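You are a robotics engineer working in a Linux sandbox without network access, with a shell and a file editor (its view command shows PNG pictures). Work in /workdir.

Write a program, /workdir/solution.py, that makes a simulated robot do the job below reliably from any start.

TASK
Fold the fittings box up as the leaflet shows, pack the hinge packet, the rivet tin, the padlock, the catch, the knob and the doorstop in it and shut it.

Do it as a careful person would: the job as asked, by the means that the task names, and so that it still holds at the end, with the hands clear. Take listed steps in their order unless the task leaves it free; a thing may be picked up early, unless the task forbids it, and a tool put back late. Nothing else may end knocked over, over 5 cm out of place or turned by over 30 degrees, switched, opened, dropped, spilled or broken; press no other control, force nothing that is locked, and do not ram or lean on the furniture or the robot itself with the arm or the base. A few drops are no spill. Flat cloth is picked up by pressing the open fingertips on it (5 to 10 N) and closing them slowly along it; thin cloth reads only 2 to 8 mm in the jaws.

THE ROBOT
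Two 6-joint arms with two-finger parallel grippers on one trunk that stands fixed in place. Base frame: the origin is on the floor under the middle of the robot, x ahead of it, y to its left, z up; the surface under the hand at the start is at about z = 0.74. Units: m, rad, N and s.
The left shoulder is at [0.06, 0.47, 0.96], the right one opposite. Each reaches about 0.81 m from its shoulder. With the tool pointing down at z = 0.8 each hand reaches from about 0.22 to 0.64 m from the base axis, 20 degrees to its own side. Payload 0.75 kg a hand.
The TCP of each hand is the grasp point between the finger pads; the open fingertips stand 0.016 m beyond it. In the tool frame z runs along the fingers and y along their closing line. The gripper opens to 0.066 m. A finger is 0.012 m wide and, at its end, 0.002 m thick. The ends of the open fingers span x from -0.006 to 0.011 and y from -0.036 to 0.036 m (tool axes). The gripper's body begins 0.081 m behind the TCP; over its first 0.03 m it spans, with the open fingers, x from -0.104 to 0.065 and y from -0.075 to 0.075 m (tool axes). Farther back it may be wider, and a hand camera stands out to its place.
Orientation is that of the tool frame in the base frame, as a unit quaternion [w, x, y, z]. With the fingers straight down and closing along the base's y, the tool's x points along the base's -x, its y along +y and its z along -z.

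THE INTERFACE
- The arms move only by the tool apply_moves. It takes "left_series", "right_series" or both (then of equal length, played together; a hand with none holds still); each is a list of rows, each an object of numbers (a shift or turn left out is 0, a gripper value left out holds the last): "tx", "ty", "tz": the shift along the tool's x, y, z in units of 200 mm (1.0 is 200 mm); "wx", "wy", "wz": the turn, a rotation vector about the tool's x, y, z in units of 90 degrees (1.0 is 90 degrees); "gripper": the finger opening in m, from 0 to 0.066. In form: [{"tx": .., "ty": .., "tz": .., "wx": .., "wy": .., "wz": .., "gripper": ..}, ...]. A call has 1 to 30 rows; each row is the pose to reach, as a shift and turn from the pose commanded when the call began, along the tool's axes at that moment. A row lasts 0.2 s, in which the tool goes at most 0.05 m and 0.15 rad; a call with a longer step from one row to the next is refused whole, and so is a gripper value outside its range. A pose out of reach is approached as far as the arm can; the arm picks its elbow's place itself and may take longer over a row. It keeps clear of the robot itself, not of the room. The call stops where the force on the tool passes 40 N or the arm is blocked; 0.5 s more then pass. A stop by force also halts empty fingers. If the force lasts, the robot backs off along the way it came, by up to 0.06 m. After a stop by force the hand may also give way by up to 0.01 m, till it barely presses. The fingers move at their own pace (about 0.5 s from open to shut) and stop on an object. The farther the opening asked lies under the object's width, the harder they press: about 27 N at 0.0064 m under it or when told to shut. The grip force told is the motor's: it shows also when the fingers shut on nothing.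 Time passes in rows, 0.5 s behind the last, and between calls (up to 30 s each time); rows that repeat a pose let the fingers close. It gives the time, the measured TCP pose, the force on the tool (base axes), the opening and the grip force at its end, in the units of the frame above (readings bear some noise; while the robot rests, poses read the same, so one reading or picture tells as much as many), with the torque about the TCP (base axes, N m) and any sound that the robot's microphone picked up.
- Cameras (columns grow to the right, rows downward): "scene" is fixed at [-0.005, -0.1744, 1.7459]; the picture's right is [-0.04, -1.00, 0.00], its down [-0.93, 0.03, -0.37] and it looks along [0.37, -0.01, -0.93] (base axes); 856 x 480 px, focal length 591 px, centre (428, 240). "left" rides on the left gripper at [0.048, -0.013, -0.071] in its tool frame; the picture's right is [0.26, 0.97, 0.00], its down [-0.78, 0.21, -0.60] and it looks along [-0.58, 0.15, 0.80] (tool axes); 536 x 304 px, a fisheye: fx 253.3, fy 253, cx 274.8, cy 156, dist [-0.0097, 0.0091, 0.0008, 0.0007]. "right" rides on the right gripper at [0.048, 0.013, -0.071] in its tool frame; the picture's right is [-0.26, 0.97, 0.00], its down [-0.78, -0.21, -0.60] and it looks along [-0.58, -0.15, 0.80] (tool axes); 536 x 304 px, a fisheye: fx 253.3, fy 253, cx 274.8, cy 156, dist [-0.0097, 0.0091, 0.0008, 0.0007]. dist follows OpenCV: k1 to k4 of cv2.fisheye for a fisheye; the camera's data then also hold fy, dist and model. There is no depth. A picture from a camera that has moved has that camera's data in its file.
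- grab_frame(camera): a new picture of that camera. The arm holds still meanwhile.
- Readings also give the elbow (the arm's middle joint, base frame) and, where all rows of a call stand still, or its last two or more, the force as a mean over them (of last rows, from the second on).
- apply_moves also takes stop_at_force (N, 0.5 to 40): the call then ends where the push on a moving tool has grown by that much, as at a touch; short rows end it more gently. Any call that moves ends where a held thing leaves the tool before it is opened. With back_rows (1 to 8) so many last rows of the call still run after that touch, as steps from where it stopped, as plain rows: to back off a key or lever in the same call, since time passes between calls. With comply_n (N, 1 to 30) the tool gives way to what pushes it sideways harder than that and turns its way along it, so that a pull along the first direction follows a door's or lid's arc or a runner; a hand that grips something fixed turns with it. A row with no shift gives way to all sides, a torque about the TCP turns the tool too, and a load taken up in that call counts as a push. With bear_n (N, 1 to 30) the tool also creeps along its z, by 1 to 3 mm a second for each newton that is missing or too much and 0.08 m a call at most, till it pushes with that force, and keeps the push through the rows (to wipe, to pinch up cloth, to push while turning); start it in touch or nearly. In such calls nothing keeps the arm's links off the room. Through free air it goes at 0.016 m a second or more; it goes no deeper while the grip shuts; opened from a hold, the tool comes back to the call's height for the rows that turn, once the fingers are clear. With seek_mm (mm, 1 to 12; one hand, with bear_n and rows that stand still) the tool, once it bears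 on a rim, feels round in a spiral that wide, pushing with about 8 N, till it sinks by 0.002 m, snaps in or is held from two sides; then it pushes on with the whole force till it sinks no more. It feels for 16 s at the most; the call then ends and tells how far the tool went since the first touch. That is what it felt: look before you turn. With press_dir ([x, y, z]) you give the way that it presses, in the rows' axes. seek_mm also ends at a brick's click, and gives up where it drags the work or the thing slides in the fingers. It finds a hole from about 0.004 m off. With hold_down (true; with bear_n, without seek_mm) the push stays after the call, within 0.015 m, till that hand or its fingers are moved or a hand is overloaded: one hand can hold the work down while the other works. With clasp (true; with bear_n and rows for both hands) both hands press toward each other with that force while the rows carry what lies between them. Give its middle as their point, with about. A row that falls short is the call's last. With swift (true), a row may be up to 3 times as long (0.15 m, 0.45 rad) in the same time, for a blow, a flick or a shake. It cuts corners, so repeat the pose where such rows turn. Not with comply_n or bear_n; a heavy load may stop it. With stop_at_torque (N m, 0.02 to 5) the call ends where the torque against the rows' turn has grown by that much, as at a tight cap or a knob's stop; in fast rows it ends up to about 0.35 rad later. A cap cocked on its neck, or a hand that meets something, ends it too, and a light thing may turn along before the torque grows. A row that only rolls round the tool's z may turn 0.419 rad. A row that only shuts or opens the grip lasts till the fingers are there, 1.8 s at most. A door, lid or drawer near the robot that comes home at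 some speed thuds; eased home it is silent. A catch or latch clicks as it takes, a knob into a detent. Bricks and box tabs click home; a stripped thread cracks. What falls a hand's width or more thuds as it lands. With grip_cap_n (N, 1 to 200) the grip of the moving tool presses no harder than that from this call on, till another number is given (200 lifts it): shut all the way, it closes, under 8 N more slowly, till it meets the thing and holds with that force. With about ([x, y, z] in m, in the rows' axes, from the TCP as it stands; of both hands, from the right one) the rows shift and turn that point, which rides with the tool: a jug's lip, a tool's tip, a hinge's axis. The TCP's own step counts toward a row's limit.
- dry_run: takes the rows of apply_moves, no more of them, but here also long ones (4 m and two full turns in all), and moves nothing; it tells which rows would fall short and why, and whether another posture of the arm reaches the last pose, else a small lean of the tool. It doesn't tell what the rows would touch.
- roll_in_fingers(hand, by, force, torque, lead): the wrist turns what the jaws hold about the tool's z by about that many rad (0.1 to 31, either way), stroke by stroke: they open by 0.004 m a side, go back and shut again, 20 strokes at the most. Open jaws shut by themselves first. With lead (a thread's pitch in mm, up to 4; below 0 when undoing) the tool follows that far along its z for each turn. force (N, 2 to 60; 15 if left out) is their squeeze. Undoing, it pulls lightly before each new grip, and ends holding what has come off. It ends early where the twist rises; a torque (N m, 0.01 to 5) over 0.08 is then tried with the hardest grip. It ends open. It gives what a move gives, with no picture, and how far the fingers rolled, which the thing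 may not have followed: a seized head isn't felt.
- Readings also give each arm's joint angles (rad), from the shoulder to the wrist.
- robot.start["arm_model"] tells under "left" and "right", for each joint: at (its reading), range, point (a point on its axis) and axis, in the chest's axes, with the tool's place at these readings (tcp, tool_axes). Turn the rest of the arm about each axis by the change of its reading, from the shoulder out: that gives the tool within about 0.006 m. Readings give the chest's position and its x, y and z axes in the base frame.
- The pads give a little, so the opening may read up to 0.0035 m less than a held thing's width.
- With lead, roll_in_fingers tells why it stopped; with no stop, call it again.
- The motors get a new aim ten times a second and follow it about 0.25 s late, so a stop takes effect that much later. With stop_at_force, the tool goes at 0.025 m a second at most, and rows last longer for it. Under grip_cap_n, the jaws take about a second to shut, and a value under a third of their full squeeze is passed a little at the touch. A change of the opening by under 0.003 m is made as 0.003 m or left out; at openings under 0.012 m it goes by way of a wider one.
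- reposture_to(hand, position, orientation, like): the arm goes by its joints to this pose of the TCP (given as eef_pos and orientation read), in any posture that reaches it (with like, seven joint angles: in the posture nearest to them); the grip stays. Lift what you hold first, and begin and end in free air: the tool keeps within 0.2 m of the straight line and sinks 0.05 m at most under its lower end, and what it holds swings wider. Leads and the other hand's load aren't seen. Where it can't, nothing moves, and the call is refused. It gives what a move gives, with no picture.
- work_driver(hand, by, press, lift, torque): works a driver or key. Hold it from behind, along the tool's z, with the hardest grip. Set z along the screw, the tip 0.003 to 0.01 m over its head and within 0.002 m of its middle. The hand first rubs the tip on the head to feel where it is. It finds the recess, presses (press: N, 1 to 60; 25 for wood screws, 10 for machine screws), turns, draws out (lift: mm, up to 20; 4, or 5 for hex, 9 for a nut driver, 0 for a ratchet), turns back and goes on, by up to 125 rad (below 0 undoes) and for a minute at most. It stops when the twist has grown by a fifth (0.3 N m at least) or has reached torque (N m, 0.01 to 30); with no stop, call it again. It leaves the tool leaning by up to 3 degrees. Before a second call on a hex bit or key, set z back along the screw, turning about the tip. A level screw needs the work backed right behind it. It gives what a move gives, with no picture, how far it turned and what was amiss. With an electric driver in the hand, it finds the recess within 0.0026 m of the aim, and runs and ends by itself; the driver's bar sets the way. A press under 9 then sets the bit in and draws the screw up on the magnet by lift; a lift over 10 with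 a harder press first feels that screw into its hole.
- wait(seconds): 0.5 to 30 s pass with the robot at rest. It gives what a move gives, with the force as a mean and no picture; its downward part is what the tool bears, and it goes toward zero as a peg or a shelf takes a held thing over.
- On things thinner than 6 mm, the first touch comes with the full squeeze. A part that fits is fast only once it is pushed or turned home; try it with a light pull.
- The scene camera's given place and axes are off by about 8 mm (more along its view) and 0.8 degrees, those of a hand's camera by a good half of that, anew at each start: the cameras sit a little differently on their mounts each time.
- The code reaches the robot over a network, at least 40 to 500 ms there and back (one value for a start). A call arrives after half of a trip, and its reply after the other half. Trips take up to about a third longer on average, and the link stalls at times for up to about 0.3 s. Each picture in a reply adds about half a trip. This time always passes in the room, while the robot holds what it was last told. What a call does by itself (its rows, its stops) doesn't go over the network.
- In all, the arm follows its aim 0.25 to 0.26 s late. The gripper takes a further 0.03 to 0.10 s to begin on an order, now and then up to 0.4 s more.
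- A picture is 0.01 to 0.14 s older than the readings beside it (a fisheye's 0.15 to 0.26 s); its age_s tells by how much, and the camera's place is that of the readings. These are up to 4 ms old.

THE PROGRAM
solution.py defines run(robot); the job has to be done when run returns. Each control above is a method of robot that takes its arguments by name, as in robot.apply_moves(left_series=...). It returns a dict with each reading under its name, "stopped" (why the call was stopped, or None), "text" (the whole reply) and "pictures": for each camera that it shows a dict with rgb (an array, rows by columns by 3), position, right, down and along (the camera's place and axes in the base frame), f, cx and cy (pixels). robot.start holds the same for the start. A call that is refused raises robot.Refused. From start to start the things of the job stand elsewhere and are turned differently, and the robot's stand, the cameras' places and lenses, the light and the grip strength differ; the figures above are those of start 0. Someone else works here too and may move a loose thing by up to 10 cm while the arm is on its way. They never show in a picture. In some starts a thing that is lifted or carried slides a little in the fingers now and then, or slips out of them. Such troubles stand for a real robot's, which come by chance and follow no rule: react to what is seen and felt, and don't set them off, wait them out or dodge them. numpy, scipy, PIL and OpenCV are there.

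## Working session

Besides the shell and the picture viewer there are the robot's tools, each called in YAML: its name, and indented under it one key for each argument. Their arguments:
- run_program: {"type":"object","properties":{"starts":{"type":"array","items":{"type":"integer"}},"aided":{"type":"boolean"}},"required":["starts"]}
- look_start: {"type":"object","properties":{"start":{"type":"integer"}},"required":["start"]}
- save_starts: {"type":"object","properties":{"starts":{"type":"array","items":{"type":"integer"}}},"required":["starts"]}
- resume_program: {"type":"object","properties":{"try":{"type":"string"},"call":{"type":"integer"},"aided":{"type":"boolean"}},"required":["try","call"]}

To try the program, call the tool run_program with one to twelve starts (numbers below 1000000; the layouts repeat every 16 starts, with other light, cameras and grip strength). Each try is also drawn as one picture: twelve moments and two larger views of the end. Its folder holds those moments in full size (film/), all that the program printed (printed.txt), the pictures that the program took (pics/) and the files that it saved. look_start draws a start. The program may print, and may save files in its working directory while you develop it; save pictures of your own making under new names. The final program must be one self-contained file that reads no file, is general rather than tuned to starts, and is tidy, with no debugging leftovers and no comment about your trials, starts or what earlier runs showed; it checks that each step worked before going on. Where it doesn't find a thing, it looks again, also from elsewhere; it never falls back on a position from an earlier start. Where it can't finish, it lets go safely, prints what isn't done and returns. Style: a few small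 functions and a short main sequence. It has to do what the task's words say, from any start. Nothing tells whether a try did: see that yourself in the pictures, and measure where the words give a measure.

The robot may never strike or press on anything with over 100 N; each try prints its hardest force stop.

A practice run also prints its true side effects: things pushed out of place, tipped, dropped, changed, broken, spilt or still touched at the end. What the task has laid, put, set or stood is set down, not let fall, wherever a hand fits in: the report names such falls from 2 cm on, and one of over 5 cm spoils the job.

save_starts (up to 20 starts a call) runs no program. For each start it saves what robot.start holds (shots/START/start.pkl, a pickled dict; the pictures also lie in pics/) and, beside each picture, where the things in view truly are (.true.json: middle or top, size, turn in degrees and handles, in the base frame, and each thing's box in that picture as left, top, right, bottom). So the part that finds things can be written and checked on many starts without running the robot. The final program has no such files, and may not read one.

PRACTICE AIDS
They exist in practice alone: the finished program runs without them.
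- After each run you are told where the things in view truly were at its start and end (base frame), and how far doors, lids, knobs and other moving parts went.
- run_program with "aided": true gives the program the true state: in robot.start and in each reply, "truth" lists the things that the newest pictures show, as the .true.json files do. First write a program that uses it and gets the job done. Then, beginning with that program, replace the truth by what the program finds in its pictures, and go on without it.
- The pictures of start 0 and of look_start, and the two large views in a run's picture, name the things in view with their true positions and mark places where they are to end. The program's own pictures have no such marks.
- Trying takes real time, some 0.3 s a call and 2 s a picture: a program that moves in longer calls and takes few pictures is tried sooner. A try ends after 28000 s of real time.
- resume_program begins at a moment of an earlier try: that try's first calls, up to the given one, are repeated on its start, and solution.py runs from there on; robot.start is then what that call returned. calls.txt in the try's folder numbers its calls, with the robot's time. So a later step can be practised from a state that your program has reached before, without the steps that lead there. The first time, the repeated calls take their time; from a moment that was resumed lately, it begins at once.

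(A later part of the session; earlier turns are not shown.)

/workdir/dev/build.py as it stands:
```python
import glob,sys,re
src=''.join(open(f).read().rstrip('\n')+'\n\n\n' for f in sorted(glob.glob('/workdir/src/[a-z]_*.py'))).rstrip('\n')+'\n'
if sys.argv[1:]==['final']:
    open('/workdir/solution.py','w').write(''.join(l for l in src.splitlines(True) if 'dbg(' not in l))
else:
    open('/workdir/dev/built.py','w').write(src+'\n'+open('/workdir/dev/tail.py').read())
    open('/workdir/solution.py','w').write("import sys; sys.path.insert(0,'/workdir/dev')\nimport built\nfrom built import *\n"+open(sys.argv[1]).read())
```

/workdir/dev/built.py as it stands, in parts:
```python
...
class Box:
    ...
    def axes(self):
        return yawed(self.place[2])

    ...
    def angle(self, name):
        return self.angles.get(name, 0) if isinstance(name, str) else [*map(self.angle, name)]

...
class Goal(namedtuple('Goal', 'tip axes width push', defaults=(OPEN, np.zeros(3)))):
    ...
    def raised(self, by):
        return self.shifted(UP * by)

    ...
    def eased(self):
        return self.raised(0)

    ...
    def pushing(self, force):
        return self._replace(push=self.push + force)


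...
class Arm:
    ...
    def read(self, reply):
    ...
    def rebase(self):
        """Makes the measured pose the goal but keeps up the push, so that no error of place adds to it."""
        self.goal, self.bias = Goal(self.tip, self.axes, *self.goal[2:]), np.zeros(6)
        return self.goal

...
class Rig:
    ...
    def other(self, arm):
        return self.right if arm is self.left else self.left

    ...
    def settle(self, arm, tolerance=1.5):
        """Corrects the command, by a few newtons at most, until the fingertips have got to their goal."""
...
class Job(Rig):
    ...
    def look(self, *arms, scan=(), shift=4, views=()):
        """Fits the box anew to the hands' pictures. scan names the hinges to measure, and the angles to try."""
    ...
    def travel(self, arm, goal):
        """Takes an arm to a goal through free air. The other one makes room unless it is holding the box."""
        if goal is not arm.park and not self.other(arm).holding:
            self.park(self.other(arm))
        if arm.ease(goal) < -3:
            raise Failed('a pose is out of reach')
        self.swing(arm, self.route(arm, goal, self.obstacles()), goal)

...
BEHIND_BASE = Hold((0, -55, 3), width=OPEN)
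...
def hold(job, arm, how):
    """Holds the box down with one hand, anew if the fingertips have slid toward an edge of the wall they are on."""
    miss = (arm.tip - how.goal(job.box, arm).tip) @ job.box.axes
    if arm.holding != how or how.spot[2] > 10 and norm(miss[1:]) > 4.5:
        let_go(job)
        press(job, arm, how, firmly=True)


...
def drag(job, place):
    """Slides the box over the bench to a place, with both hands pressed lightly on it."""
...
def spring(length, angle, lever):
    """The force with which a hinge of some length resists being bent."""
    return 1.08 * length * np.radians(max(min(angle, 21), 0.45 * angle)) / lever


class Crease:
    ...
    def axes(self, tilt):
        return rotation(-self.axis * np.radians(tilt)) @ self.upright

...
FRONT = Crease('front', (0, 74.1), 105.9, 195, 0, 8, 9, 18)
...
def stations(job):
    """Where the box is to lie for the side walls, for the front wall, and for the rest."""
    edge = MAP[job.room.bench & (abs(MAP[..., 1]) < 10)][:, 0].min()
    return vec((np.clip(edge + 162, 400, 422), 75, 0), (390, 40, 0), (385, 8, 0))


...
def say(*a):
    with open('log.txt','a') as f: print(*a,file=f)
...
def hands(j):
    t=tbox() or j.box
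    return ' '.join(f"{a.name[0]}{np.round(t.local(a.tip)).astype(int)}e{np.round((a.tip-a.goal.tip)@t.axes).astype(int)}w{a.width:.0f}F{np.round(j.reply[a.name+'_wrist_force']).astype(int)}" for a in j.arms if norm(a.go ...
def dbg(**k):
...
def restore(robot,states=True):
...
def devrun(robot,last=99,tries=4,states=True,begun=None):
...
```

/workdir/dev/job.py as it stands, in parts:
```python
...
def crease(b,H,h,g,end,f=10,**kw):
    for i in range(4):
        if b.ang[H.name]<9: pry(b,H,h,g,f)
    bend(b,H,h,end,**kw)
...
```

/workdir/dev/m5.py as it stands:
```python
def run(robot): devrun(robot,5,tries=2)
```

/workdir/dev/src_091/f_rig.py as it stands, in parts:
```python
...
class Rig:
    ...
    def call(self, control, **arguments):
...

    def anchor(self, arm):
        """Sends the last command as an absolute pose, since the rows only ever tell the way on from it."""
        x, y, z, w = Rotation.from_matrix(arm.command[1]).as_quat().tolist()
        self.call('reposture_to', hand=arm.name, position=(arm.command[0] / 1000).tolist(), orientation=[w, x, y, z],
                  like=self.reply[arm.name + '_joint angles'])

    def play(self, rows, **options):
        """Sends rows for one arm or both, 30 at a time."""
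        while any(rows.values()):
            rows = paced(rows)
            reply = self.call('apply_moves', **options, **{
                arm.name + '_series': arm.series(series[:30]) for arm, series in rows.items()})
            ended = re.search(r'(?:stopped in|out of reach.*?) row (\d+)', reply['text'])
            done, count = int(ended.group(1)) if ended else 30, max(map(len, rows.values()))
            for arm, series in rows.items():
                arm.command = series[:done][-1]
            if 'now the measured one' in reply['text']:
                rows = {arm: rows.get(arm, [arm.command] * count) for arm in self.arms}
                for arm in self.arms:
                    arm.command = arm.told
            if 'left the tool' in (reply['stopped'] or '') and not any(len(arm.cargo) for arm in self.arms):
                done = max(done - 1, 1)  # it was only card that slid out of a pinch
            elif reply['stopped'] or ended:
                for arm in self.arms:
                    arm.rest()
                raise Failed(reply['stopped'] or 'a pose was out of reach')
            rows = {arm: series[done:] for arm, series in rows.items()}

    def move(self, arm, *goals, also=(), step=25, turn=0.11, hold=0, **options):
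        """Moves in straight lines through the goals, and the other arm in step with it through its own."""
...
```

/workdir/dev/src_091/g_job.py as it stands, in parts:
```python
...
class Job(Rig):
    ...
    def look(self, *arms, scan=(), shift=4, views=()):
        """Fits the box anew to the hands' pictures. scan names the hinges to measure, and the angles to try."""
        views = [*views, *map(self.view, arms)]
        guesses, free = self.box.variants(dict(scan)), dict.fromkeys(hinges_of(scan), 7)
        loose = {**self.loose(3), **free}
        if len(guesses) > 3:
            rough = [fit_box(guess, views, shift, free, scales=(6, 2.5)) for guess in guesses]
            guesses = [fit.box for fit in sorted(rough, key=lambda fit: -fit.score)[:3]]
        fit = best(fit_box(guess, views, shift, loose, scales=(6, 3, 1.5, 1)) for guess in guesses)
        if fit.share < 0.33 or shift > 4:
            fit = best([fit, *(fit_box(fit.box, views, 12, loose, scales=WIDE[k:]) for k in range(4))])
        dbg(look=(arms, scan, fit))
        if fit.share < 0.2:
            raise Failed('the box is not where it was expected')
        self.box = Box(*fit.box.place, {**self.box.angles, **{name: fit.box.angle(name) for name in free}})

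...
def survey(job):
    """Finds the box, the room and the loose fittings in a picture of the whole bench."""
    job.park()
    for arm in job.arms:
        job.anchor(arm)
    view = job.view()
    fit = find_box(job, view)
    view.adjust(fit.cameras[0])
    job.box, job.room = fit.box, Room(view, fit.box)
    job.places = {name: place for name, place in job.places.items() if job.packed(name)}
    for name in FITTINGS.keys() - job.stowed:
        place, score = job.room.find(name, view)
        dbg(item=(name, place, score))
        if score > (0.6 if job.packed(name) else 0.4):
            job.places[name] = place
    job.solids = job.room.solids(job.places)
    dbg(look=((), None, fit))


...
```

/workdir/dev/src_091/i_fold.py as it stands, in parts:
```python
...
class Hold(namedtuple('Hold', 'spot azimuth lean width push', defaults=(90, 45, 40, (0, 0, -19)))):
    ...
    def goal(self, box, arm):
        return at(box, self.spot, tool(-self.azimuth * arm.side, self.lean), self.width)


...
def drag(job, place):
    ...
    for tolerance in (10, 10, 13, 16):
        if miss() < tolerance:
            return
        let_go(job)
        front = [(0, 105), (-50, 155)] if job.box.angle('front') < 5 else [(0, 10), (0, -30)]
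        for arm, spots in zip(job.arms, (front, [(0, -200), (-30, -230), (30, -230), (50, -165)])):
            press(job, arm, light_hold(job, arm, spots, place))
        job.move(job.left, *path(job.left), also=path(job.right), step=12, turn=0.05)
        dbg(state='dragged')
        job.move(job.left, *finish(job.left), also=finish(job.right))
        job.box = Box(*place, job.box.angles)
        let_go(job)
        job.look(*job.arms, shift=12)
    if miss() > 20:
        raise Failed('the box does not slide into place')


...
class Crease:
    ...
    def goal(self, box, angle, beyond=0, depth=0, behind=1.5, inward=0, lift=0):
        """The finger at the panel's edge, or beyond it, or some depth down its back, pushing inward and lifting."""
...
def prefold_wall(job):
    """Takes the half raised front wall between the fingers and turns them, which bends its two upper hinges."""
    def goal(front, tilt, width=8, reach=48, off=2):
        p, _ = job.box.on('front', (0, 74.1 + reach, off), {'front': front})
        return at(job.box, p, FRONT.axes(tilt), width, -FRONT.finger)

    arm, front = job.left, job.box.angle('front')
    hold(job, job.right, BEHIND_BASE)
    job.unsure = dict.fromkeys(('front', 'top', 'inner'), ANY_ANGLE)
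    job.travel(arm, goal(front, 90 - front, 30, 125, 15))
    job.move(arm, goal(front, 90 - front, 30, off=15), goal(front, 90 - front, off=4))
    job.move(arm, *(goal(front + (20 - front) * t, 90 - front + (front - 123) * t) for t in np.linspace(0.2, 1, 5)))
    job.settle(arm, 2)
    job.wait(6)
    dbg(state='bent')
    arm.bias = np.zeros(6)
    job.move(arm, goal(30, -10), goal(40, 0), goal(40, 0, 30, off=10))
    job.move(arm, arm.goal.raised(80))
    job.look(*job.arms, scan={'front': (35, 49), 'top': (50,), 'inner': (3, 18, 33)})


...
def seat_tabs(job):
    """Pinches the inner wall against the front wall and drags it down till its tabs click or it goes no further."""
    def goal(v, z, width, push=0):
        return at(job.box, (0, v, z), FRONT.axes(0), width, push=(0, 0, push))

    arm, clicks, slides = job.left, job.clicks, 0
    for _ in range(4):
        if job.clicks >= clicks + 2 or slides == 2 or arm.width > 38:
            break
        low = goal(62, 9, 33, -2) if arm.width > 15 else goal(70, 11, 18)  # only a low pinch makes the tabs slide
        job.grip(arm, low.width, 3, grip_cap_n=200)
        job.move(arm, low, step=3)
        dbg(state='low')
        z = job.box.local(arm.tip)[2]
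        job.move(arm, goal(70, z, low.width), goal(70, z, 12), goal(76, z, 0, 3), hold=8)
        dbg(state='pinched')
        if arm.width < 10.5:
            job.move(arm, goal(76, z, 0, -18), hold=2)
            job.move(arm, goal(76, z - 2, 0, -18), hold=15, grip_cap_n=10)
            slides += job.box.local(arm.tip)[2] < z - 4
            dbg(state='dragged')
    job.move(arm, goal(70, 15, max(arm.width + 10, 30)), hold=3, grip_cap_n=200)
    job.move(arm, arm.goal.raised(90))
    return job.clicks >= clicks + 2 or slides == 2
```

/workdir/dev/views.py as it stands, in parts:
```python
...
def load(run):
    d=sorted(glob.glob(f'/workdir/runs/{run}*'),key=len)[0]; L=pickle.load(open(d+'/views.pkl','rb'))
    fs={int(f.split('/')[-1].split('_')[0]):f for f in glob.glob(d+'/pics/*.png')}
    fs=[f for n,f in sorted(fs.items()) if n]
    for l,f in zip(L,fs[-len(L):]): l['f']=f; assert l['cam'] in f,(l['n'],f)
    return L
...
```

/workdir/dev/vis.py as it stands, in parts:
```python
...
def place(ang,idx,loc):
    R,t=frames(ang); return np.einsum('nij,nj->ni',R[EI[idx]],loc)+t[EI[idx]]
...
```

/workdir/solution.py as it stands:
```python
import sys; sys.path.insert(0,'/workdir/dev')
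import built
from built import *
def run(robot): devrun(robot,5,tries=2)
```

```bash
cd /workdir; python3 - <<'E'
import re
def sub(f,a,b):
    s=open(f).read(); assert s.count(a)==1,(f,a,s.count(a)); open(f,'w').write(s.replace(a,b))
sub('src/f_rig.py',"""                done = max(done - 1, 1)  # it was only card that slid out of a pinch
""","""                done = max(done - 1, 1)  # it was only card that slid out of a pinch
                self.anchor()
""")
sub('src/f_rig.py',"""    def anchor(self, arm):
        \"\"\"Sends the last command as an absolute pose, since the rows only ever tell the way on from it.\"\"\"
        x, y, z, w = Rotation.from_matrix(arm.command[1]).as_quat().tolist()
        self.call('reposture_to', hand=arm.name, position=(arm.command[0] / 1000).tolist(), orientation=[w, x, y, z],
                  like=self.reply[arm.name + '_joint angles'])
""","""    def anchor(self):
        \"\"\"Sends the last commands as absolute poses, since the rows only ever tell the way on from them.\"\"\"
        for arm in self.arms:
            x, y, z, w = Rotation.from_matrix(arm.command[1]).as_quat().tolist()
            self.call('reposture_to', hand=arm.name, position=(arm.command[0] / 1000).tolist(),
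                      orientation=[w, x, y, z], like=self.reply[arm.name + '_joint angles'])
            dbg(anchored=(arm.name, arm.told[0] - arm.command[0], self.reply['time_s'], hands(self)))
""")
sub('src/g_job.py',"""    for arm in job.arms:
        job.anchor(arm)
""","""    job.anchor()
""")
sub('src/g_job.py',"if fit.share < 0.33 or shift > 4:","if shift > (1 if fit.share < 0.33 else 4):")
sub('src/i_fold.py',"scan={'front': (35, 49), 'top': (50,), 'inner': (3, 18, 33)})","scan={'front': (35, 49), 'top': (50,), 'inner': (3, 18, 33)}, shift=1)")
sub('src/i_fold.py',"slides == 2 or arm.width > 38:","slides == 2 or not 6 < arm.width < 38:")
sub('src/i_fold.py',"""        if arm.width < 10.5:
""","""        if 6 < arm.width < 10.5:  # both walls are in the pinch, and flat together
""")
sub('src/i_fold.py',"""            dbg(state='dragged')
    job.move(arm, goal(70, 15""","""            dbg(state='dragged')
        job.move(arm, arm.rebase().eased())
    job.move(arm, goal(70, 15""")
E
grep -n "anchor" src/*.py; python3 dev/build.py dev/m5.py
```

```text
src/f_rig.py:49:    def anchor(self):
src/f_rig.py:55:            dbg(anchored=(arm.name, arm.told[0] - arm.command[0], self.reply['time_s'], hands(self)))
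src/f_rig.py:73:                self.anchor()
src/g_job.py:146:    job.anchor()
```

resume_program:
  try: "090_start92"
  call: 260
  aided: true

```text
start 92: the program crashed; ended at 492 s after 0 calls; force stops 0; side effects: order box is still touched; picture: runs/093_start92/film.png
truly, at the start (base frame, m): fittings box middle [0.399, 0.006, 0.741], turned 169.0 degrees; hinge packet middle [0.448, -0.398, 0.75], turned -76.0 degrees; fittings box inside top [0.399, 0.005, 0.743], turned 169.0 degrees; rivet tin middle [0.714, -0.375, 0.75], turned -101.0 degrees; padlock middle [0.585, -0.269, 0.748], turned 13.0 degrees; catch middle [0.366, 0.314, 0.748], turned 40.0 degrees; knob middle [0.444, 0.296, 0.752], turned -21.0 degrees; doorstop middle [0.301, 0.262, 0.751], turned 74.0 degrees; die spring middle [0.326, -0.882, 0.762], turned -90.0 degrees; fittings box inner wall middle [0.428, 0.161, 0.741], turned to -0.0 degrees (shut 90.0, open 0.0); die spring middle [0.406, -0.882, 0.762], turned -90.0 degrees; fittings box wall top middle [0.423, 0.133, 0.741], turned to -0.0 degrees (shut 90.0, open 0.0); fittings box front wall middle [0.418, 0.104, 0.741], turned to -0.0 degrees (shut 90.0, open 0.0); fittings box right front ear middle [0.298, 0.127, 0.741], turned to -0.0 degrees (shut 90.0, open 0.0); fittings box right side middle [0.279, 0.029, 0.741], turned to 0.0 degrees (shut 90.0, open 0.0); fittings box left front ear middle [0.538, 0.082, 0.741], turned to -0.0 degrees (shut 90.0, open 0.0)
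truly, at the end (base frame, m): fittings box middle [0.399, 0.047, 0.741], turned 180.0 degrees; hinge packet middle [0.448, -0.398, 0.75], turned -76.0 degrees; fittings box inside top [0.399, 0.045, 0.743], turned 180.0 degrees; rivet tin middle [0.714, -0.375, 0.75], turned -101.0 degrees; padlock middle [0.585, -0.269, 0.748], turned 13.0 degrees; catch middle [0.366, 0.314, 0.748], turned 40.0 degrees; knob middle [0.503, 0.325, 0.752], turned -23.0 degrees; doorstop middle [0.3, 0.328, 0.751], turned 74.0 degrees; fittings box back wall middle [0.398, -0.053, 0.742], turned to 0.4 degrees (shut 90.0, open 0.0); fittings box inner wall middle [0.399, 0.169, 0.802], turned to 0.9 degrees (shut 90.0, open 0.0); fittings box wall top middle [0.399, 0.164, 0.775], turned to 42.8 degrees (shut 90.0, open 0.0); fittings box right back ear middle [0.292, -0.051, 0.766], turned to -10.6 degrees (shut 90.0, open 0.0); fittings box left back ear middle [0.505, -0.052, 0.765], turned to -10.3 degrees (shut 90.0, open 0.0); fittings box right side middle [0.298, 0.047, 0.767], turned to 80.3 degrees (shut 90.0, open 0.0); fittings box left side middle [0.5, 0.047, 0.767], turned to 79.1 degrees (shut 90.0, open 0.0); fittings box front wall middle [0.399, 0.142, 0.756], turned to 35.4 degrees (shut 90.0, open 0.0)
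truly, parts that move: fittings box inner wall turns from 90 (shut) to 0 (open) degrees: -0 at the start, -1.6 to 14 on the way, 0.9 at the end; fittings box wall top turns from 90 (shut) to 0 (open) degrees: -0 at the start, -0 to 83.1 on the way, 42.8 at the end; fittings box front wall turns from 90 (shut) to 0 (open) degrees: -0 at the start, -0.1 to 89.3 on the way, 35.4 at the end; fittings box right front ear turns from 90 (shut) to 0 (open) degrees: -0 at the start, -26 to 138.3 on the way, 81.1 at the end; fittings box right side turns from 90 (shut) to 0 (open) degrees: 0 at the start, 0 to 145.6 on the way, 80.3 at the end; fittings box left front ear turns from 90 (shut) to 0 (open) degrees: -0 at the start, -26.7 to 137.1 on the way, 80.3 at the end; fittings box back wall turns from 90 (shut) to 0 (open) degrees: -0 at the start, -0.1 to 0.4 on the way, 0.4 at the end; fittings box right back ear turns from 90 (shut) to 0 (open) degrees: 0 at the start, -26 to 0.7 on the way, -10.6 at the end
Traceback (most recent call last):
  File "solution.py", line 4, in run
    def run(robot): devrun(robot,5,tries=2)
                    ~~~~~~^^^^^^^^^^^^^^^^^
  File "/workdir/dev/built.py", line 2066, in devrun
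    job,first=begun or restore(robot,states)
                       ~~~~~~~^^^^^^^^^^^^^^
  File "/workdir/dev/built.py", line 2054, in restore
    D.aided='truth' in robot.start and states; t=robot.start['time_s']; job,first=Job(robot),0
                                                                                  ~~~^^^^^^^
  File "/workdir/dev/built.py", line 942, in __init__
    super().__init__(robot)
    ~~~~~~~~~~~~~~~~^^^^^^^
  File "/workdir/dev/built.py", line 800, in __init__
    self.left, self.right = self.arms = Arm('left', robot.start), Arm('right', robot.start)
                                        ~~~^^^^^^^^^^^^^^^^^^^^^
  File "/workdir/dev/built.py", line 440, in __init__
    self.command, self.park = self.told, self.aside(1000 * vec(*start['pictures']['scene']['position']))
                                                                ~~~~~~~~~~~~~~~~~^^^^^^^^^
KeyError: 'scene'
```

```bash
cd /workdir; sed -i 's/job,first=Job(robot),0/job,first=(Job(robot) if t<=1 else None),0/' dev/tail.py; python3 dev/build.py dev/m5.py
```

```text
(no output)
```

resume_program:
  try: "090_start92"
  call: 260
  aided: true

```text
start 92: the program ran to its end; ended at 522 s after 23 calls; force stops 0; side effects: order box is still touched; picture: runs/094_start92/film.png
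truly, at the start (base frame, m): fittings box middle [0.399, 0.006, 0.741], turned 169.0 degrees; hinge packet middle [0.448, -0.398, 0.75], turned -76.0 degrees; fittings box inside top [0.399, 0.005, 0.743], turned 169.0 degrees; rivet tin middle [0.714, -0.375, 0.75], turned -101.0 degrees; padlock middle [0.585, -0.269, 0.748], turned 13.0 degrees; catch middle [0.366, 0.314, 0.748], turned 40.0 degrees; knob middle [0.444, 0.296, 0.752], turned -21.0 degrees; doorstop middle [0.301, 0.262, 0.751], turned 74.0 degrees; die spring middle [0.326, -0.882, 0.762], turned -90.0 degrees; fittings box inner wall middle [0.428, 0.161, 0.741], turned to -0.0 degrees (shut 90.0, open 0.0); die spring middle [0.406, -0.882, 0.762], turned -90.0 degrees; fittings box wall top middle [0.423, 0.133, 0.741], turned to -0.0 degrees (shut 90.0, open 0.0); fittings box front wall middle [0.418, 0.104, 0.741], turned to -0.0 degrees (shut 90.0, open 0.0); fittings box right front ear middle [0.298, 0.127, 0.741], turned to -0.0 degrees (shut 90.0, open 0.0); fittings box right side middle [0.279, 0.029, 0.741], turned to 0.0 degrees (shut 90.0, open 0.0); fittings box left front ear middle [0.538, 0.082, 0.741], turned to -0.0 degrees (shut 90.0, open 0.0)
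truly, at the end (base frame, m): fittings box middle [0.397, 0.048, 0.741], turned -179.0 degrees; hinge packet middle [0.448, -0.398, 0.75], turned -76.0 degrees; fittings box inside top [0.397, 0.047, 0.743], turned -179.0 degrees; rivet tin middle [0.714, -0.375, 0.75], turned -101.0 degrees; padlock middle [0.585, -0.269, 0.748], turned 13.0 degrees; catch middle [0.366, 0.314, 0.748], turned 40.0 degrees; knob middle [0.503, 0.325, 0.752], turned -23.0 degrees; doorstop middle [0.3, 0.328, 0.751], turned 74.0 degrees; fittings box back wall middle [0.398, -0.051, 0.742], turned to 0.4 degrees (shut 90.0, open 0.0); fittings box wall top middle [0.396, 0.119, 0.793], turned to 81.4 degrees (shut 90.0, open 0.0); fittings box inner wall middle [0.397, 0.116, 0.768], turned to 97.7 degrees (shut 90.0, open 0.0); fittings box front wall middle [0.396, 0.123, 0.767], turned to 89.5 degrees (shut 90.0, open 0.0); fittings box right back ear middle [0.297, -0.052, 0.767], turned to -10.6 degrees (shut 90.0, open 0.0); fittings box left back ear middle [0.5, -0.049, 0.767], turned to -10.3 degrees (shut 90.0, open 0.0); fittings box left front ear middle [0.464, 0.12, 0.767], turned to 89.6 degrees (shut 90.0, open 0.0); fittings box right side middle [0.301, 0.047, 0.767], turned to 89.6 degrees (shut 90.0, open 0.0)
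truly, parts that move: fittings box inner wall turns from 90 (shut) to 0 (open) degrees: -0 at the start, -0 to 109.6 on the way, 97.7 at the end; fittings box wall top turns from 90 (shut) to 0 (open) degrees: -0 at the start, -0 to 97.6 on the way, 81.4 at the end; fittings box front wall turns from 90 (shut) to 0 (open) degrees: -0 at the start, -0 to 90 on the way, 89.5 at the end; fittings box right front ear turns from 90 (shut) to 0 (open) degrees: -0 at the start, -0 to 94.7 on the way, 89.6 at the end; fittings box right side turns from 90 (shut) to 0 (open) degrees: 0 at the start, 0 to 89.6 on the way, 89.6 at the end; fittings box left front ear turns from 90 (shut) to 0 (open) degrees: -0 at the start, -0 to 95.5 on the way, 89.6 at the end; fittings box back wall turns from 90 (shut) to 0 (open) degrees: 0.4 at the start, 0.3 to 0.5 on the way, 0.4 at the end; fittings box right back ear turns from 90 (shut) to 0 (open) degrees: -10.6 at the start, -10.6 to -10.6 on the way, -10.6 at the end
```

```bash
cd /workdir; cat $(ls -d runs/* | tail -1)/log.txt | sed -E 's/(fs|ns|ffe|nfe|fbe|nbe)=-?[0-9]+ //g' | cut -c1-250
```

```text
restored /workdir/runs/090_start92/log.txt 5
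==== step 5 call 260 t491 cpu1 04:15 locking the front wall
266 t500 state 85 [399  47   0] F=74 T=72 I=4 l[ 4 89 57]e[ 2  4 -2]w66F[-7  7  6] r[ -4 -54   5]e[ 0 -1  0]w66F[-1  0 25]
269 t504 state 112 [399  47   0] F=85 T=90 I=25 l[ 9 58 34]e[7 6 1]w48F[-5  7 10] r[ -4 -54   5]e[ 0 -1  0]w66F[-1 -1 24]
271 t505 state 160 [399  47   0] F=89 T=98 I=62 l[ 8 64 22]e[6 2 4]w25F[-5  4  6] r[ -4 -54   5]e[ 0 -1  0]w66F[ 0  0 24]
274 t508 state low [399  47   0] F=89 T=97 I=60 l[ 4 61  9]e[ 2  1 -1]w33F[-5  5  7] r[ -4 -54   5]e[ 0 -1  0]w66F[-2  1 24]
276 t512 state pinched [398  48   0] F=90 T=70 I=110 l[ 4 68 10]e[ 0 -5  1]w8F[  6 -10 -10] r[ -4 -54   5]e[ 0 -1  0]w66F[-1  1 24]
   !! 279 heard: click, click
279 t518 state dragged [397  49   1] F=90 T=82 I=99 l[ 2 68  2]e[-4 -4 -5]w9F[  6 -10  20] r[ -3 -55   6]e[0 0 0]w66F[ 0  2 21]
==== step 6 call 283 t522 cpu1 04:16 getting under the lid
```

```bash
cd /workdir; cat > dev/x1.py <<'E'
import inspect as I
s=I.getsource(built.roll_wall).replace('77 + 33','74 + 33')
exec(s,built.__dict__)
def run(robot): devrun(robot,5,tries=1)
E
python3 dev/build.py dev/x1.py; cat > dev/last.sh <<'E'
#!/bin/bash
# last.sh [n] : the logs of the newest n runs
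for d in $(ls -d /workdir/runs/* | tail -${1:-1}); do echo "## $(basename $d)"; grep -v "^restored\|lean0" $d/log.txt | sed -E 's/(fs|ns|ffe|nfe|fbe|nbe)=-?[0-9/]+ ?//g; s/ +/ /g' | cut -c1-${2:-250}; done
E
chmod +x dev/last.sh
```

```text
(no output)
```

resume_program:
  try: "090_start92"
  call: 260
  aided: true

```text
start 92: the program ran to its end; ended at 523 s after 24 calls; force stops 0; side effects: order box is still touched; picture: runs/095_start92/film.png
truly, at the start (base frame, m): fittings box middle [0.399, 0.006, 0.741], turned 169.0 degrees; hinge packet middle [0.448, -0.398, 0.75], turned -76.0 degrees; fittings box inside top [0.399, 0.005, 0.743], turned 169.0 degrees; rivet tin middle [0.714, -0.375, 0.75], turned -101.0 degrees; padlock middle [0.585, -0.269, 0.748], turned 13.0 degrees; catch middle [0.366, 0.314, 0.748], turned 40.0 degrees; knob middle [0.444, 0.296, 0.752], turned -21.0 degrees; doorstop middle [0.301, 0.262, 0.751], turned 74.0 degrees; die spring middle [0.326, -0.882, 0.762], turned -90.0 degrees; fittings box inner wall middle [0.428, 0.161, 0.741], turned to -0.0 degrees (shut 90.0, open 0.0); die spring middle [0.406, -0.882, 0.762], turned -90.0 degrees; fittings box wall top middle [0.423, 0.133, 0.741], turned to -0.0 degrees (shut 90.0, open 0.0); fittings box front wall middle [0.418, 0.104, 0.741], turned to -0.0 degrees (shut 90.0, open 0.0); fittings box right front ear middle [0.298, 0.127, 0.741], turned to -0.0 degrees (shut 90.0, open 0.0); fittings box right side middle [0.279, 0.029, 0.741], turned to 0.0 degrees (shut 90.0, open 0.0); fittings box left front ear middle [0.538, 0.082, 0.741], turned to -0.0 degrees (shut 90.0, open 0.0)
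truly, at the end (base frame, m): fittings box middle [0.397, 0.049, 0.741], turned -179.0 degrees; hinge packet middle [0.448, -0.398, 0.75], turned -76.0 degrees; fittings box inside top [0.397, 0.047, 0.743], turned -179.0 degrees; rivet tin middle [0.714, -0.375, 0.75], turned -101.0 degrees; padlock middle [0.585, -0.269, 0.748], turned 13.0 degrees; catch middle [0.366, 0.314, 0.748], turned 40.0 degrees; knob middle [0.503, 0.325, 0.752], turned -23.0 degrees; doorstop middle [0.3, 0.328, 0.751], turned 74.0 degrees; fittings box back wall middle [0.398, -0.051, 0.742], turned to 0.4 degrees (shut 90.0, open 0.0); fittings box wall top middle [0.396, 0.12, 0.793], turned to 80.7 degrees (shut 90.0, open 0.0); fittings box inner wall middle [0.396, 0.116, 0.769], turned to 98.4 degrees (shut 90.0, open 0.0); fittings box front wall middle [0.396, 0.123, 0.767], turned to 89.5 degrees (shut 90.0, open 0.0); fittings box right back ear middle [0.297, -0.051, 0.767], turned to -10.6 degrees (shut 90.0, open 0.0); fittings box left back ear middle [0.5, -0.049, 0.767], turned to -10.3 degrees (shut 90.0, open 0.0); fittings box left front ear middle [0.464, 0.12, 0.767], turned to 89.6 degrees (shut 90.0, open 0.0); fittings box right side middle [0.301, 0.047, 0.767], turned to 89.5 degrees (shut 90.0, open 0.0)
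truly, parts that move: fittings box inner wall turns from 90 (shut) to 0 (open) degrees: -0 at the start, -0 to 109.5 on the way, 98.4 at the end; fittings box wall top turns from 90 (shut) to 0 (open) degrees: -0 at the start, -0 to 97.2 on the way, 80.7 at the end; fittings box front wall turns from 90 (shut) to 0 (open) degrees: -0 at the start, -0 to 90 on the way, 89.5 at the end; fittings box right front ear turns from 90 (shut) to 0 (open) degrees: -0 at the start, -0 to 96.1 on the way, 89.6 at the end; fittings box right side turns from 90 (shut) to 0 (open) degrees: 0 at the start, 0 to 89.5 on the way, 89.5 at the end; fittings box left front ear turns from 90 (shut) to 0 (open) degrees: -0 at the start, -0 to 97.4 on the way, 89.6 at the end; fittings box back wall turns from 90 (shut) to 0 (open) degrees: 0.4 at the start, 0.3 to 0.5 on the way, 0.4 at the end; fittings box right back ear turns from 90 (shut) to 0 (open) degrees: -10.6 at the start, -10.6 to -10.6 on the way, -10.6 at the end
```

```bash
cd /workdir; dev/last.sh
```

```text
## 095_start92
==== step 5 call 260 t491 cpu1 04:18 locking the front wall
264 t498 state 85 [399 47 0] F=75 T=71 I=4 l[ 4 87 58]e[ 1 2 -1]w66F[-7 7 6] r[ -4 -54 5]e[ 0 -1 0]w66F[-1 0 24]
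267 t502 state 112 [399 47 0] F=83 T=86 I=30 l[ 9 56 36]e[7 5 3]w45F[-6 7 11] r[ -4 -54 5]e[ 0 -1 0]w66F[ 0 1 23]
 !! 269 stopped in row 4 (left hand): the held thing left the tool; the commanded pose is now the measured one
270 t505 anchored ('left', array([0.1, 0. , 0. ]), 505.1, 'l[ 9 63 23]e[7 2 5]w21F[-2 2 9] r[ -4 -54 6]e[ 0 -1 1]w66F[2 0 2]')
271 t506 anchored ('right', array([0.2, 0.1, 0. ]), 505.9, 'l[ 9 63 23]e[7 2 5]w20F[-1 1 7] r[ -4 -54 6]e[ 0 -1 1]w66F[ 0 -1 8]')
272 t507 state 160 [399 47 0] F=89 T=97 I=62 l[10 63 23]e[7 2 5]w20F[-3 2 6] r[ -4 -54 5]e[ 0 -1 0]w66F[ 5 5 24]
275 t510 state low [399 47 0] F=89 T=96 I=58 l[ 4 59 10]e[ 1 -1 0]w34F[-4 4 6] r[ -4 -54 5]e[ 0 -1 0]w66F[ 4 4 25]
277 t513 state pinched [398 48 1] F=90 T=71 I=110 l[ 3 68 10]e[-2 -4 -1]w8F[ 8 -14 -11] r[ -4 -54 6]e[0 0 0]w66F[ 6 6 23]
 !! 280 heard: click, click
280 t519 state dragged [397 49 1] F=90 T=81 I=100 l[ 1 68 3]e[-5 -4 -6]w9F[ 7 -10 18] r[ -3 -55 6]e[0 0 0]w66F[ 5 7 22]
==== step 6 call 284 t523 cpu1 04:19 getting under the lid
```

```bash
cd /workdir; cat > dev/x2.py <<'E'
import json
def pry2(job, arm, crease, force, short=0, side=0, quick=False, down=-4, extra=2, top=32, late=1):
    def goal(angle, **options):
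        return crease.goal(job.box, angle, **options)
    def braced(angle, share=1):
        return held.pushing(job.box.axes @ crease.outward * 0.55 * share * force * np.cos(np.radians(angle)))
    def lift(*angles,hold=6):
        job.move(arm, *(goal(a, behind=1, beyond=-short*min(a,30)/20, inward=force*np.interp(a,(0,32),(1,late)), lift=spring(crease.length, a, crease.reach) + extra).pushing(job.box.axes[:,0]*side*min(a/20,1))
                        for a in angles), also=[braced(a) for a in angles], step=30, hold=hold)
    held = job.other(arm).rebase()
    job.travel(arm, goal(0, beyond=5).raised(25))
    job.move(arm, goal(0, beyond=5).raised(7))
    job.settle(arm, 1)
    job.look(arm)
    job.box.angles[crease.name] = 1
    job.move(arm, goal(0, beyond=4).raised(3), goal(0, beyond=4, lift=down), step=2)
    arm.steady = True
    for share in (0.5, 0.8, 1):
        job.move(arm, goal(0, inward=share * force, lift=down), also=[braced(0, share)], step=2)
        dbg(state=f'lean{share}')
        if share < 1:
            job.box.place[:2] += (arm.tip - arm.goal.tip)[:2]
            held = held._replace(tip=job.other(arm).tip)
    arm.steady = False
    if quick: lift(*np.linspace(4,top,quick))
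    else:
        lift(4, 8, 12, 16, 20)
        dbg(state='20')
        lift(23, 26, 29, 32)
    dbg(state='pried')
    job.move(arm, goal(top), goal(top, beyond=15), also=[held])
    job.look(arm, scan={crease.name: range(1, 32, 6)})
def run(robot):
    job,first=restore(robot); V=json.load(open('/workdir/dev/variant.json'))
    drag(job, stations(job)[1]); hold(job, job.right, BEHIND_BASE)
    for v in V:
        say('---',v); v=dict(v); FRONT.scoop=v.pop('scoop',18)
        pry2(job,job.left,FRONT,v.pop('force',9),**v)
        if job.box.angle('front')>4: break
E
echo '[{"quick":5,"short":5},{"quick":5,"short":5},{"short":5,"side":2},{"short":5,"side":2},{"scoop":5},{"scoop":5}]' > dev/variant.json; python3 dev/build.py dev/x2.py
```

```text
(no output)
```

resume_program:
  try: "092_start1014"
  call: 259
  aided: true

```text
start 1014: the program ran to its end; ended at 565 s after 27 calls; force stops 1, the hardest at 40 N; side effects: order box is still touched; picture: runs/096_start1014/film.png
truly, at the start (base frame, m): fittings box middle [0.421, -0.152, 0.741], turned 150.0 degrees; hinge packet middle [0.376, -0.529, 0.75], turned -164.0 degrees; fittings box inside top [0.421, -0.154, 0.743], turned 150.0 degrees; rivet tin middle [0.27, -0.492, 0.75], turned -15.0 degrees; padlock middle [0.498, -0.443, 0.748], turned 114.0 degrees; catch middle [0.552, 0.046, 0.748], turned -85.0 degrees; knob middle [0.461, 0.134, 0.752], turned -98.0 degrees; doorstop middle [0.619, 0.208, 0.751], turned -13.0 degrees; fittings box right front ear middle [0.365, -0.005, 0.741], turned to -0.0 degrees (shut 90.0, open 0.0); fittings box right side middle [0.315, -0.092, 0.741], turned to 0.0 degrees (shut 90.0, open 0.0); fittings box wall top middle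 [0.485, -0.041, 0.741], turned to -0.0 degrees (shut 90.0, open 0.0); fittings box front wall middle [0.471, -0.066, 0.741], turned to -0.0 degrees (shut 90.0, open 0.0); fittings box inner wall middle [0.5, -0.016, 0.741], turned to -0.0 degrees (shut 90.0, open 0.0); fittings box left lid wing middle [0.42, -0.379, 0.741], turned to 0.0 degrees (shut 90.0, open 0.0); fittings box lid middle [0.325, -0.321, 0.741], turned to -0.0 degrees (shut 90.0, open 0.0); fittings box lid flap middle [0.28, -0.399, 0.741], turned to 0.0 degrees (shut 90.0, open 0.0)
truly, at the end (base frame, m): fittings box middle [0.403, 0.038, 0.741], turned 179.0 degrees; hinge packet middle [0.376, -0.529, 0.75], turned -164.0 degrees; fittings box inside top [0.403, 0.036, 0.743], turned 179.0 degrees; padlock middle [0.498, -0.443, 0.748], turned 114.0 degrees; catch middle [0.537, 0.334, 0.748], turned -91.0 degrees; knob middle [0.532, 0.394, 0.752], turned -92.0 degrees; doorstop middle [0.619, 0.208, 0.751], turned -13.0 degrees; fittings box back wall middle [0.401, -0.062, 0.742], turned to 0.4 degrees (shut 90.0, open 0.0); fittings box inner wall middle [0.406, 0.194, 0.757], turned to 0.5 degrees (shut 90.0, open 0.0); fittings box wall top middle [0.405, 0.166, 0.752], turned to 0.3 degrees (shut 90.0, open 0.0); fittings box front wall middle [0.405, 0.137, 0.746], turned to 10.7 degrees (shut 90.0, open 0.0); fittings box right back ear middle [0.295, -0.058, 0.766], turned to -12.0 degrees (shut 90.0, open 0.0); fittings box left back ear middle [0.505, -0.063, 0.766], turned to -6.5 degrees (shut 90.0, open 0.0); fittings box right side middle [0.303, 0.04, 0.767], turned to 82.7 degrees (shut 90.0, open 0.0); fittings box left side middle [0.504, 0.036, 0.767], turned to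 79.3 degrees (shut 90.0, open 0.0); fittings box left front ear middle [0.477, 0.112, 0.772], turned to 80.7 degrees (shut 90.0, open 0.0)
truly, parts that move: fittings box right front ear turns from 90 (shut) to 0 (open) degrees: -0 at the start, -27.9 to 140.5 on the way, 82.5 at the end; fittings box right side turns from 90 (shut) to 0 (open) degrees: 0 at the start, 0 to 146.5 on the way, 82.7 at the end; fittings box wall top turns from 90 (shut) to 0 (open) degrees: -0 at the start, -0.2 to 11.4 on the way, 0.3 at the end; fittings box front wall turns from 90 (shut) to 0 (open) degrees: -0 at the start, -0.1 to 30.8 on the way, 10.7 at the end; fittings box inner wall turns from 90 (shut) to 0 (open) degrees: -0 at the start, -0.3 to 10.4 on the way, 0.5 at the end; fittings box left lid wing turns from 90 (shut) to 0 (open) degrees: 0 at the start, 0 to 0.4 on the way, 0.4 at the end; fittings box lid turns from 90 (shut) to 0 (open) degrees: -0 at the start, -0.1 to 0.1 on the way, -0.1 at the end; fittings box lid flap turns from 90 (shut) to 0 (open) degrees: 0 at the start, 0 to 0.3 on the way, 0.3 at the end
```

```bash
cd /workdir; dev/last.sh | grep -v " look "
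```

```text
## 096_start1014
--- {'quick': 5, 'short': 5}
268 t544 state lean1 [402 41 0] l[ -2 156 11]e[ 0 -1 1]w66F[ 2 10 18] r[ -8 -49 5]e[0 0 0]w65F[-3 -4 20]
269 t547 state pried [403 40 -1] l[-17 113 67]e[-11 -23 4]w66F[ 0 0 -8] r[ -8 -49 5]e[0 0 0]w66F[-3 -4 23]
--- {'quick': 5, 'short': 5}
282 t559 state lean1 [402 40 -1] l[ -3 153 11]e[0 0 0]w66F[-4 14 19] r[ -7 -50 5]e[0 0 0]w65F[ 2 -1 18]
283 t562 state pried [403 38 -1] F=31 T=11 I=10 l[ -9 117 67]e[ -5 -17 3]w66F[ 3 2 -7] r[ -8 -49 5]e[ 0 -1 0]w66F[ 2 -1 23]
```

```bash
cd /workdir; echo '[{"scoop":4,"quick":5,"short":5},{"scoop":4,"quick":5,"short":5},{"scoop":4,"quick":5,"short":5}]' > dev/variant.json
```

```text
(no output)
```

resume_program:
  try: "092_start1014"
  call: 259
  aided: true

```text
start 1014: the program ran to its end; ended at 564 s after 26 calls; force stops 0; side effects: order box is still touched; picture: runs/097_start1014/film.png
truly, at the start (base frame, m): fittings box middle [0.421, -0.152, 0.741], turned 150.0 degrees; hinge packet middle [0.376, -0.529, 0.75], turned -164.0 degrees; fittings box inside top [0.421, -0.154, 0.743], turned 150.0 degrees; rivet tin middle [0.27, -0.492, 0.75], turned -15.0 degrees; padlock middle [0.498, -0.443, 0.748], turned 114.0 degrees; catch middle [0.552, 0.046, 0.748], turned -85.0 degrees; knob middle [0.461, 0.134, 0.752], turned -98.0 degrees; doorstop middle [0.619, 0.208, 0.751], turned -13.0 degrees; fittings box right front ear middle [0.365, -0.005, 0.741], turned to -0.0 degrees (shut 90.0, open 0.0); fittings box right side middle [0.315, -0.092, 0.741], turned to 0.0 degrees (shut 90.0, open 0.0); fittings box wall top middle [0.485, -0.041, 0.741], turned to -0.0 degrees (shut 90.0, open 0.0); fittings box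 front wall middle [0.471, -0.066, 0.741], turned to -0.0 degrees (shut 90.0, open 0.0); fittings box inner wall middle [0.5, -0.016, 0.741], turned to -0.0 degrees (shut 90.0, open 0.0); fittings box left lid wing middle [0.42, -0.379, 0.741], turned to 0.0 degrees (shut 90.0, open 0.0); fittings box lid middle [0.325, -0.321, 0.741], turned to -0.0 degrees (shut 90.0, open 0.0); fittings box lid flap middle [0.28, -0.399, 0.741], turned to 0.0 degrees (shut 90.0, open 0.0)
truly, at the end (base frame, m): fittings box middle [0.404, 0.037, 0.741], turned 178.0 degrees; hinge packet middle [0.376, -0.529, 0.75], turned -164.0 degrees; fittings box inside top [0.404, 0.036, 0.743], turned 178.0 degrees; padlock middle [0.498, -0.443, 0.748], turned 114.0 degrees; catch middle [0.537, 0.334, 0.748], turned -91.0 degrees; knob middle [0.532, 0.394, 0.752], turned -92.0 degrees; doorstop middle [0.619, 0.208, 0.751], turned -13.0 degrees; fittings box back wall middle [0.401, -0.063, 0.742], turned to 0.3 degrees (shut 90.0, open 0.0); fittings box inner wall middle [0.409, 0.192, 0.753], turned to 3.4 degrees (shut 90.0, open 0.0); fittings box wall top middle [0.408, 0.166, 0.743], turned to 17.3 degrees (shut 90.0, open 0.0); fittings box front wall middle [0.407, 0.137, 0.742], turned to 0.2 degrees (shut 90.0, open 0.0); fittings box right back ear middle [0.295, -0.058, 0.766], turned to -12.0 degrees (shut 90.0, open 0.0); fittings box left back ear middle [0.505, -0.065, 0.766], turned to -6.5 degrees (shut 90.0, open 0.0); fittings box right side middle [0.304, 0.04, 0.767], turned to 82.7 degrees (shut 90.0, open 0.0); fittings box left front ear middle [0.479, 0.11, 0.772], turned to 80.7 degrees (shut 90.0, open 0.0); fittings box left side middle [0.505, 0.034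, 0.767], turned to 79.3 degrees (shut 90.0, open 0.0)
truly, parts that move: fittings box right front ear turns from 90 (shut) to 0 (open) degrees: -0 at the start, -0 to 82.6 on the way, 82.4 at the end; fittings box right side turns from 90 (shut) to 0 (open) degrees: 0 at the start, 0 to 82.7 on the way, 82.7 at the end; fittings box wall top turns from 90 (shut) to 0 (open) degrees: -0 at the start, -0.6 to 40.5 on the way, 17.3 at the end; fittings box front wall turns from 90 (shut) to 0 (open) degrees: -0 at the start, -0 to 11 on the way, 0.2 at the end; fittings box inner wall turns from 90 (shut) to 0 (open) degrees: -0 at the start, -0.5 to 16.2 on the way, 3.4 at the end; fittings box left lid wing turns from 90 (shut) to 0 (open) degrees: 0 at the start, 0 to 0 on the way, 0 at the end; fittings box lid turns from 90 (shut) to 0 (open) degrees: -0 at the start, -0.1 to -0 on the way, -0.1 at the end; fittings box lid flap turns from 90 (shut) to 0 (open) degrees: 0 at the start, 0 to 0 on the way, 0 at the end
```

```bash
cd /workdir; echo '[{"scoop":30,"quick":5,"short":5},{"scoop":30,"quick":5,"short":5},{"scoop":30,"quick":5,"short":5}]' > dev/variant.json
```

```text
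(no output)
```

resume_program:
  try: "092_start1014"
  call: 259
  aided: true

```text
start 1014: the program ran to its end; ended at 565 s after 27 calls; force stops 0; side effects: order box is still touched; picture: runs/098_start1014/film.png
truly, at the start (base frame, m): fittings box middle [0.421, -0.152, 0.741], turned 150.0 degrees; hinge packet middle [0.376, -0.529, 0.75], turned -164.0 degrees; fittings box inside top [0.421, -0.154, 0.743], turned 150.0 degrees; rivet tin middle [0.27, -0.492, 0.75], turned -15.0 degrees; padlock middle [0.498, -0.443, 0.748], turned 114.0 degrees; catch middle [0.552, 0.046, 0.748], turned -85.0 degrees; knob middle [0.461, 0.134, 0.752], turned -98.0 degrees; doorstop middle [0.619, 0.208, 0.751], turned -13.0 degrees; fittings box right front ear middle [0.365, -0.005, 0.741], turned to -0.0 degrees (shut 90.0, open 0.0); fittings box right side middle [0.315, -0.092, 0.741], turned to 0.0 degrees (shut 90.0, open 0.0); fittings box wall top middle [0.485, -0.041, 0.741], turned to -0.0 degrees (shut 90.0, open 0.0); fittings box front wall middle [0.471, -0.066, 0.741], turned to -0.0 degrees (shut 90.0, open 0.0); fittings box inner wall middle [0.5, -0.016, 0.741], turned to -0.0 degrees (shut 90.0, open 0.0); fittings box left lid wing middle [0.42, -0.379, 0.741], turned to 0.0 degrees (shut 90.0, open 0.0); fittings box lid middle [0.325, -0.321, 0.741], turned to -0.0 degrees (shut 90.0, open 0.0); fittings box lid flap middle [0.28, -0.399, 0.741], turned to 0.0 degrees (shut 90.0, open 0.0)
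truly, at the end (base frame, m): fittings box middle [0.402, 0.04, 0.741], turned 180.0 degrees; hinge packet middle [0.376, -0.529, 0.75], turned -164.0 degrees; fittings box inside top [0.402, 0.038, 0.743], turned 180.0 degrees; padlock middle [0.498, -0.443, 0.748], turned 114.0 degrees; knob middle [0.532, 0.394, 0.752], turned -92.0 degrees; doorstop middle [0.619, 0.208, 0.751], turned -13.0 degrees; fittings box back wall middle [0.401, -0.06, 0.742], turned to 0.3 degrees (shut 90.0, open 0.0); fittings box inner wall middle [0.402, 0.196, 0.757], turned to 0.5 degrees (shut 90.0, open 0.0); fittings box wall top middle [0.402, 0.168, 0.751], turned to 0.3 degrees (shut 90.0, open 0.0); fittings box right back ear middle [0.296, -0.058, 0.766], turned to -12.0 degrees (shut 90.0, open 0.0); fittings box front wall middle [0.402, 0.139, 0.746], turned to 10.2 degrees (shut 90.0, open 0.0); fittings box left back ear middle [0.506, -0.059, 0.766], turned to -6.5 degrees (shut 90.0, open 0.0); fittings box right side middle [0.302, 0.04, 0.767], turned to 82.7 degrees (shut 90.0, open 0.0); fittings box left side middle [0.503, 0.04, 0.767], turned to 79.3 degrees (shut 90.0, open 0.0); fittings box left front ear middle [0.475, 0.115, 0.772], turned to 80.7 degrees (shut 90.0, open 0.0); fittings box lid middle [0.401, -0.154, 0.742], turned to -0.3 degrees (shut 90.0, open 0.0)
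truly, parts that move: fittings box right front ear turns from 90 (shut) to 0 (open) degrees: -0 at the start, -0 to 82.5 on the way, 82.5 at the end; fittings box right side turns from 90 (shut) to 0 (open) degrees: 0 at the start, 0 to 82.7 on the way, 82.7 at the end; fittings box wall top turns from 90 (shut) to 0 (open) degrees: -0 at the start, -0 to 9.6 on the way, 0.3 at the end; fittings box front wall turns from 90 (shut) to 0 (open) degrees: -0 at the start, -0 to 30.2 on the way, 10.2 at the end; fittings box inner wall turns from 90 (shut) to 0 (open) degrees: -0 at the start, -0.1 to 8.5 on the way, 0.5 at the end; fittings box left lid wing turns from 90 (shut) to 0 (open) degrees: 0 at the start, 0 to 0 on the way, 0 at the end; fittings box lid turns from 90 (shut) to 0 (open) degrees: -0 at the start, -0.3 to -0 on the way, -0.3 at the end; fittings box lid flap turns from 90 (shut) to 0 (open) degrees: 0 at the start, 0 to 0 on the way, 0 at the end
```

```bash
cd /workdir; dev/last.sh 2 | grep -v " look "
```

```text
## 097_start1014
--- {'scoop': 4, 'quick': 5, 'short': 5}
269 t545 state lean1 [402 41 0] l[ -2 154 4]e[ 1 -2 1]w66F[ 0 9 14] r[ -8 -50 5]e[0 0 0]w65F[-2 -4 20]
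270 t548 state pried [403 39 -1] l[-18 105 60]e[-12 -31 4]w66F[ 0 -2 -6] r[ -8 -49 5]e[ 0 -1 0]w66F[-2 -4 24]
--- {'scoop': 4, 'quick': 5, 'short': 5}
281 t559 state lean1 [403 38 -1] l[ -1 153 3]e[ 0 -3 0]w66F[ 0 10 16] r[ -8 -48 5]e[0 0 0]w66F[ 1 -2 22]
282 t562 state pried [404 37 -2] F=11 T=40 I=16 l[ -8 115 60]e[ -3 -20 4]w66F[ 1 4 -5] r[ -8 -48 5]e[0 0 0]w66F[-1 -3 25]
## 098_start1014
--- {'scoop': 30, 'quick': 5, 'short': 5}
268 t544 state lean1 [402 41 0] l[ -2 159 18]e[ 0 -1 1]w66F[ 2 9 11] r[ -8 -49 5]e[0 0 0]w66F[ 0 -3 23]
269 t547 state pried [402 41 0] l[-15 118 73]e[-13 -19 3]w66F[ 0 -1 -6] r[ -8 -50 5]e[0 0 0]w66F[ 3 0 21]
--- {'scoop': 30, 'quick': 5, 'short': 5}
282 t560 state lean1 [402 40 0] l[ -2 154 19]e[-1 -4 2]w66F[-4 15 24] r[ -8 -49 5]e[0 0 0]w65F[ 0 -2 20]
283 t563 state pried [402 40 0] F=30 T=10 I=8 l[ -9 120 72]e[ -9 -15 2]w66F[ 1 1 -9] r[ -8 -49 5]e[0 0 0]w65F[ 1 0 21]
```

```bash
cd /workdir; grep -h -B4 -A2 "other arm" runs/08[5-9]*/log.txt runs/09*/log.txt | grep -v lean0 | cut -c1-260; for f in runs/089*/log.txt runs/090*/log.txt runs/092*/log.txt; do awk '/==== step/{s=$3} /   route/{print s, $3, $4, $5, $6, $7}' $f; done | sort -k1,1n -k4,4nr | awk '{c[$1]++; if (c[$1]<=7) print}'; cat runs/091_start1012/printed.txt
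```

```text
104 t202 state pried [421  60   0] fs=82 ns=34 l[-108   14   32]e[ 3 -3  0]w66F[-15   2  -3] r[-7  0  6]e[-1 -3  0]w38F[14 10 19]
107 t203 look l pry 0.64 [417  60  -1] [-3.6  0.1 -0.9] ns=13/12
111 t216 state bent [422  60   0] fs=82 ns=143 nfe=-19 nbe=-19 l[-54  11  31]e[ 3 -1  1]w30F[-6  9 11] r[-7 -1  6]e[ 0 -4  0]w40F[ 4  4 23]
   route 115 left 21 10 [-23, -15]
   !! 115 stopped in row 8 (left hand): the force on the tool passed its limit at 40 N (the readings are from after the stop) (hand on the other arm); the commanded pose is now the measured one
115 t222 FAILED stopped in row 8 (left hand): the force on the tool passed its limit at 40 N (the readings are from after the stop) (hand on the other arm); the commanded pose is now the measured one ['fold_sides:1822', 'fold:1464', 'bend:1448', 'travel:1034',
125 t245 item catch [ 649 -185  740  330] 0.53 [ 283. -499.    0.  -70.]
125 t245 item doorstop [ 440 -417  740    0] 0.13 [ 139. -679.    0.    0.]
2 left 21 10 [-23, -15]
2 left 21 4 [16, 17]
3 right 21 38 [-26, 109]
3 right 21 29 [-7, 109]
3 left 21 15 [132, -28]
3 right 21 14 [-4, 109]
3 right 21 12 [-22, 155]
3 right 21 11 [-25, 155]
3 right 21 9 [-22, 155]
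6 right 21 5 [27, 109]
11 left 21 10 [-19, 18]
11 left 21 6 [29, -18]
Trouble: stopped in row 4 (left hand): the arm was blocked (hand on the other arm); the commanded pose is now the measured one
Trouble: the near back ear does not stay in
Trouble: the box is not where it was expected
Trouble: the box is not in sight
Trouble: the box is not in sight
Trouble: the box is not in sight
Trouble: the box is not in sight
Not done: the back ears, the back wall, the wings, the flap, packing, shutting the lid
```

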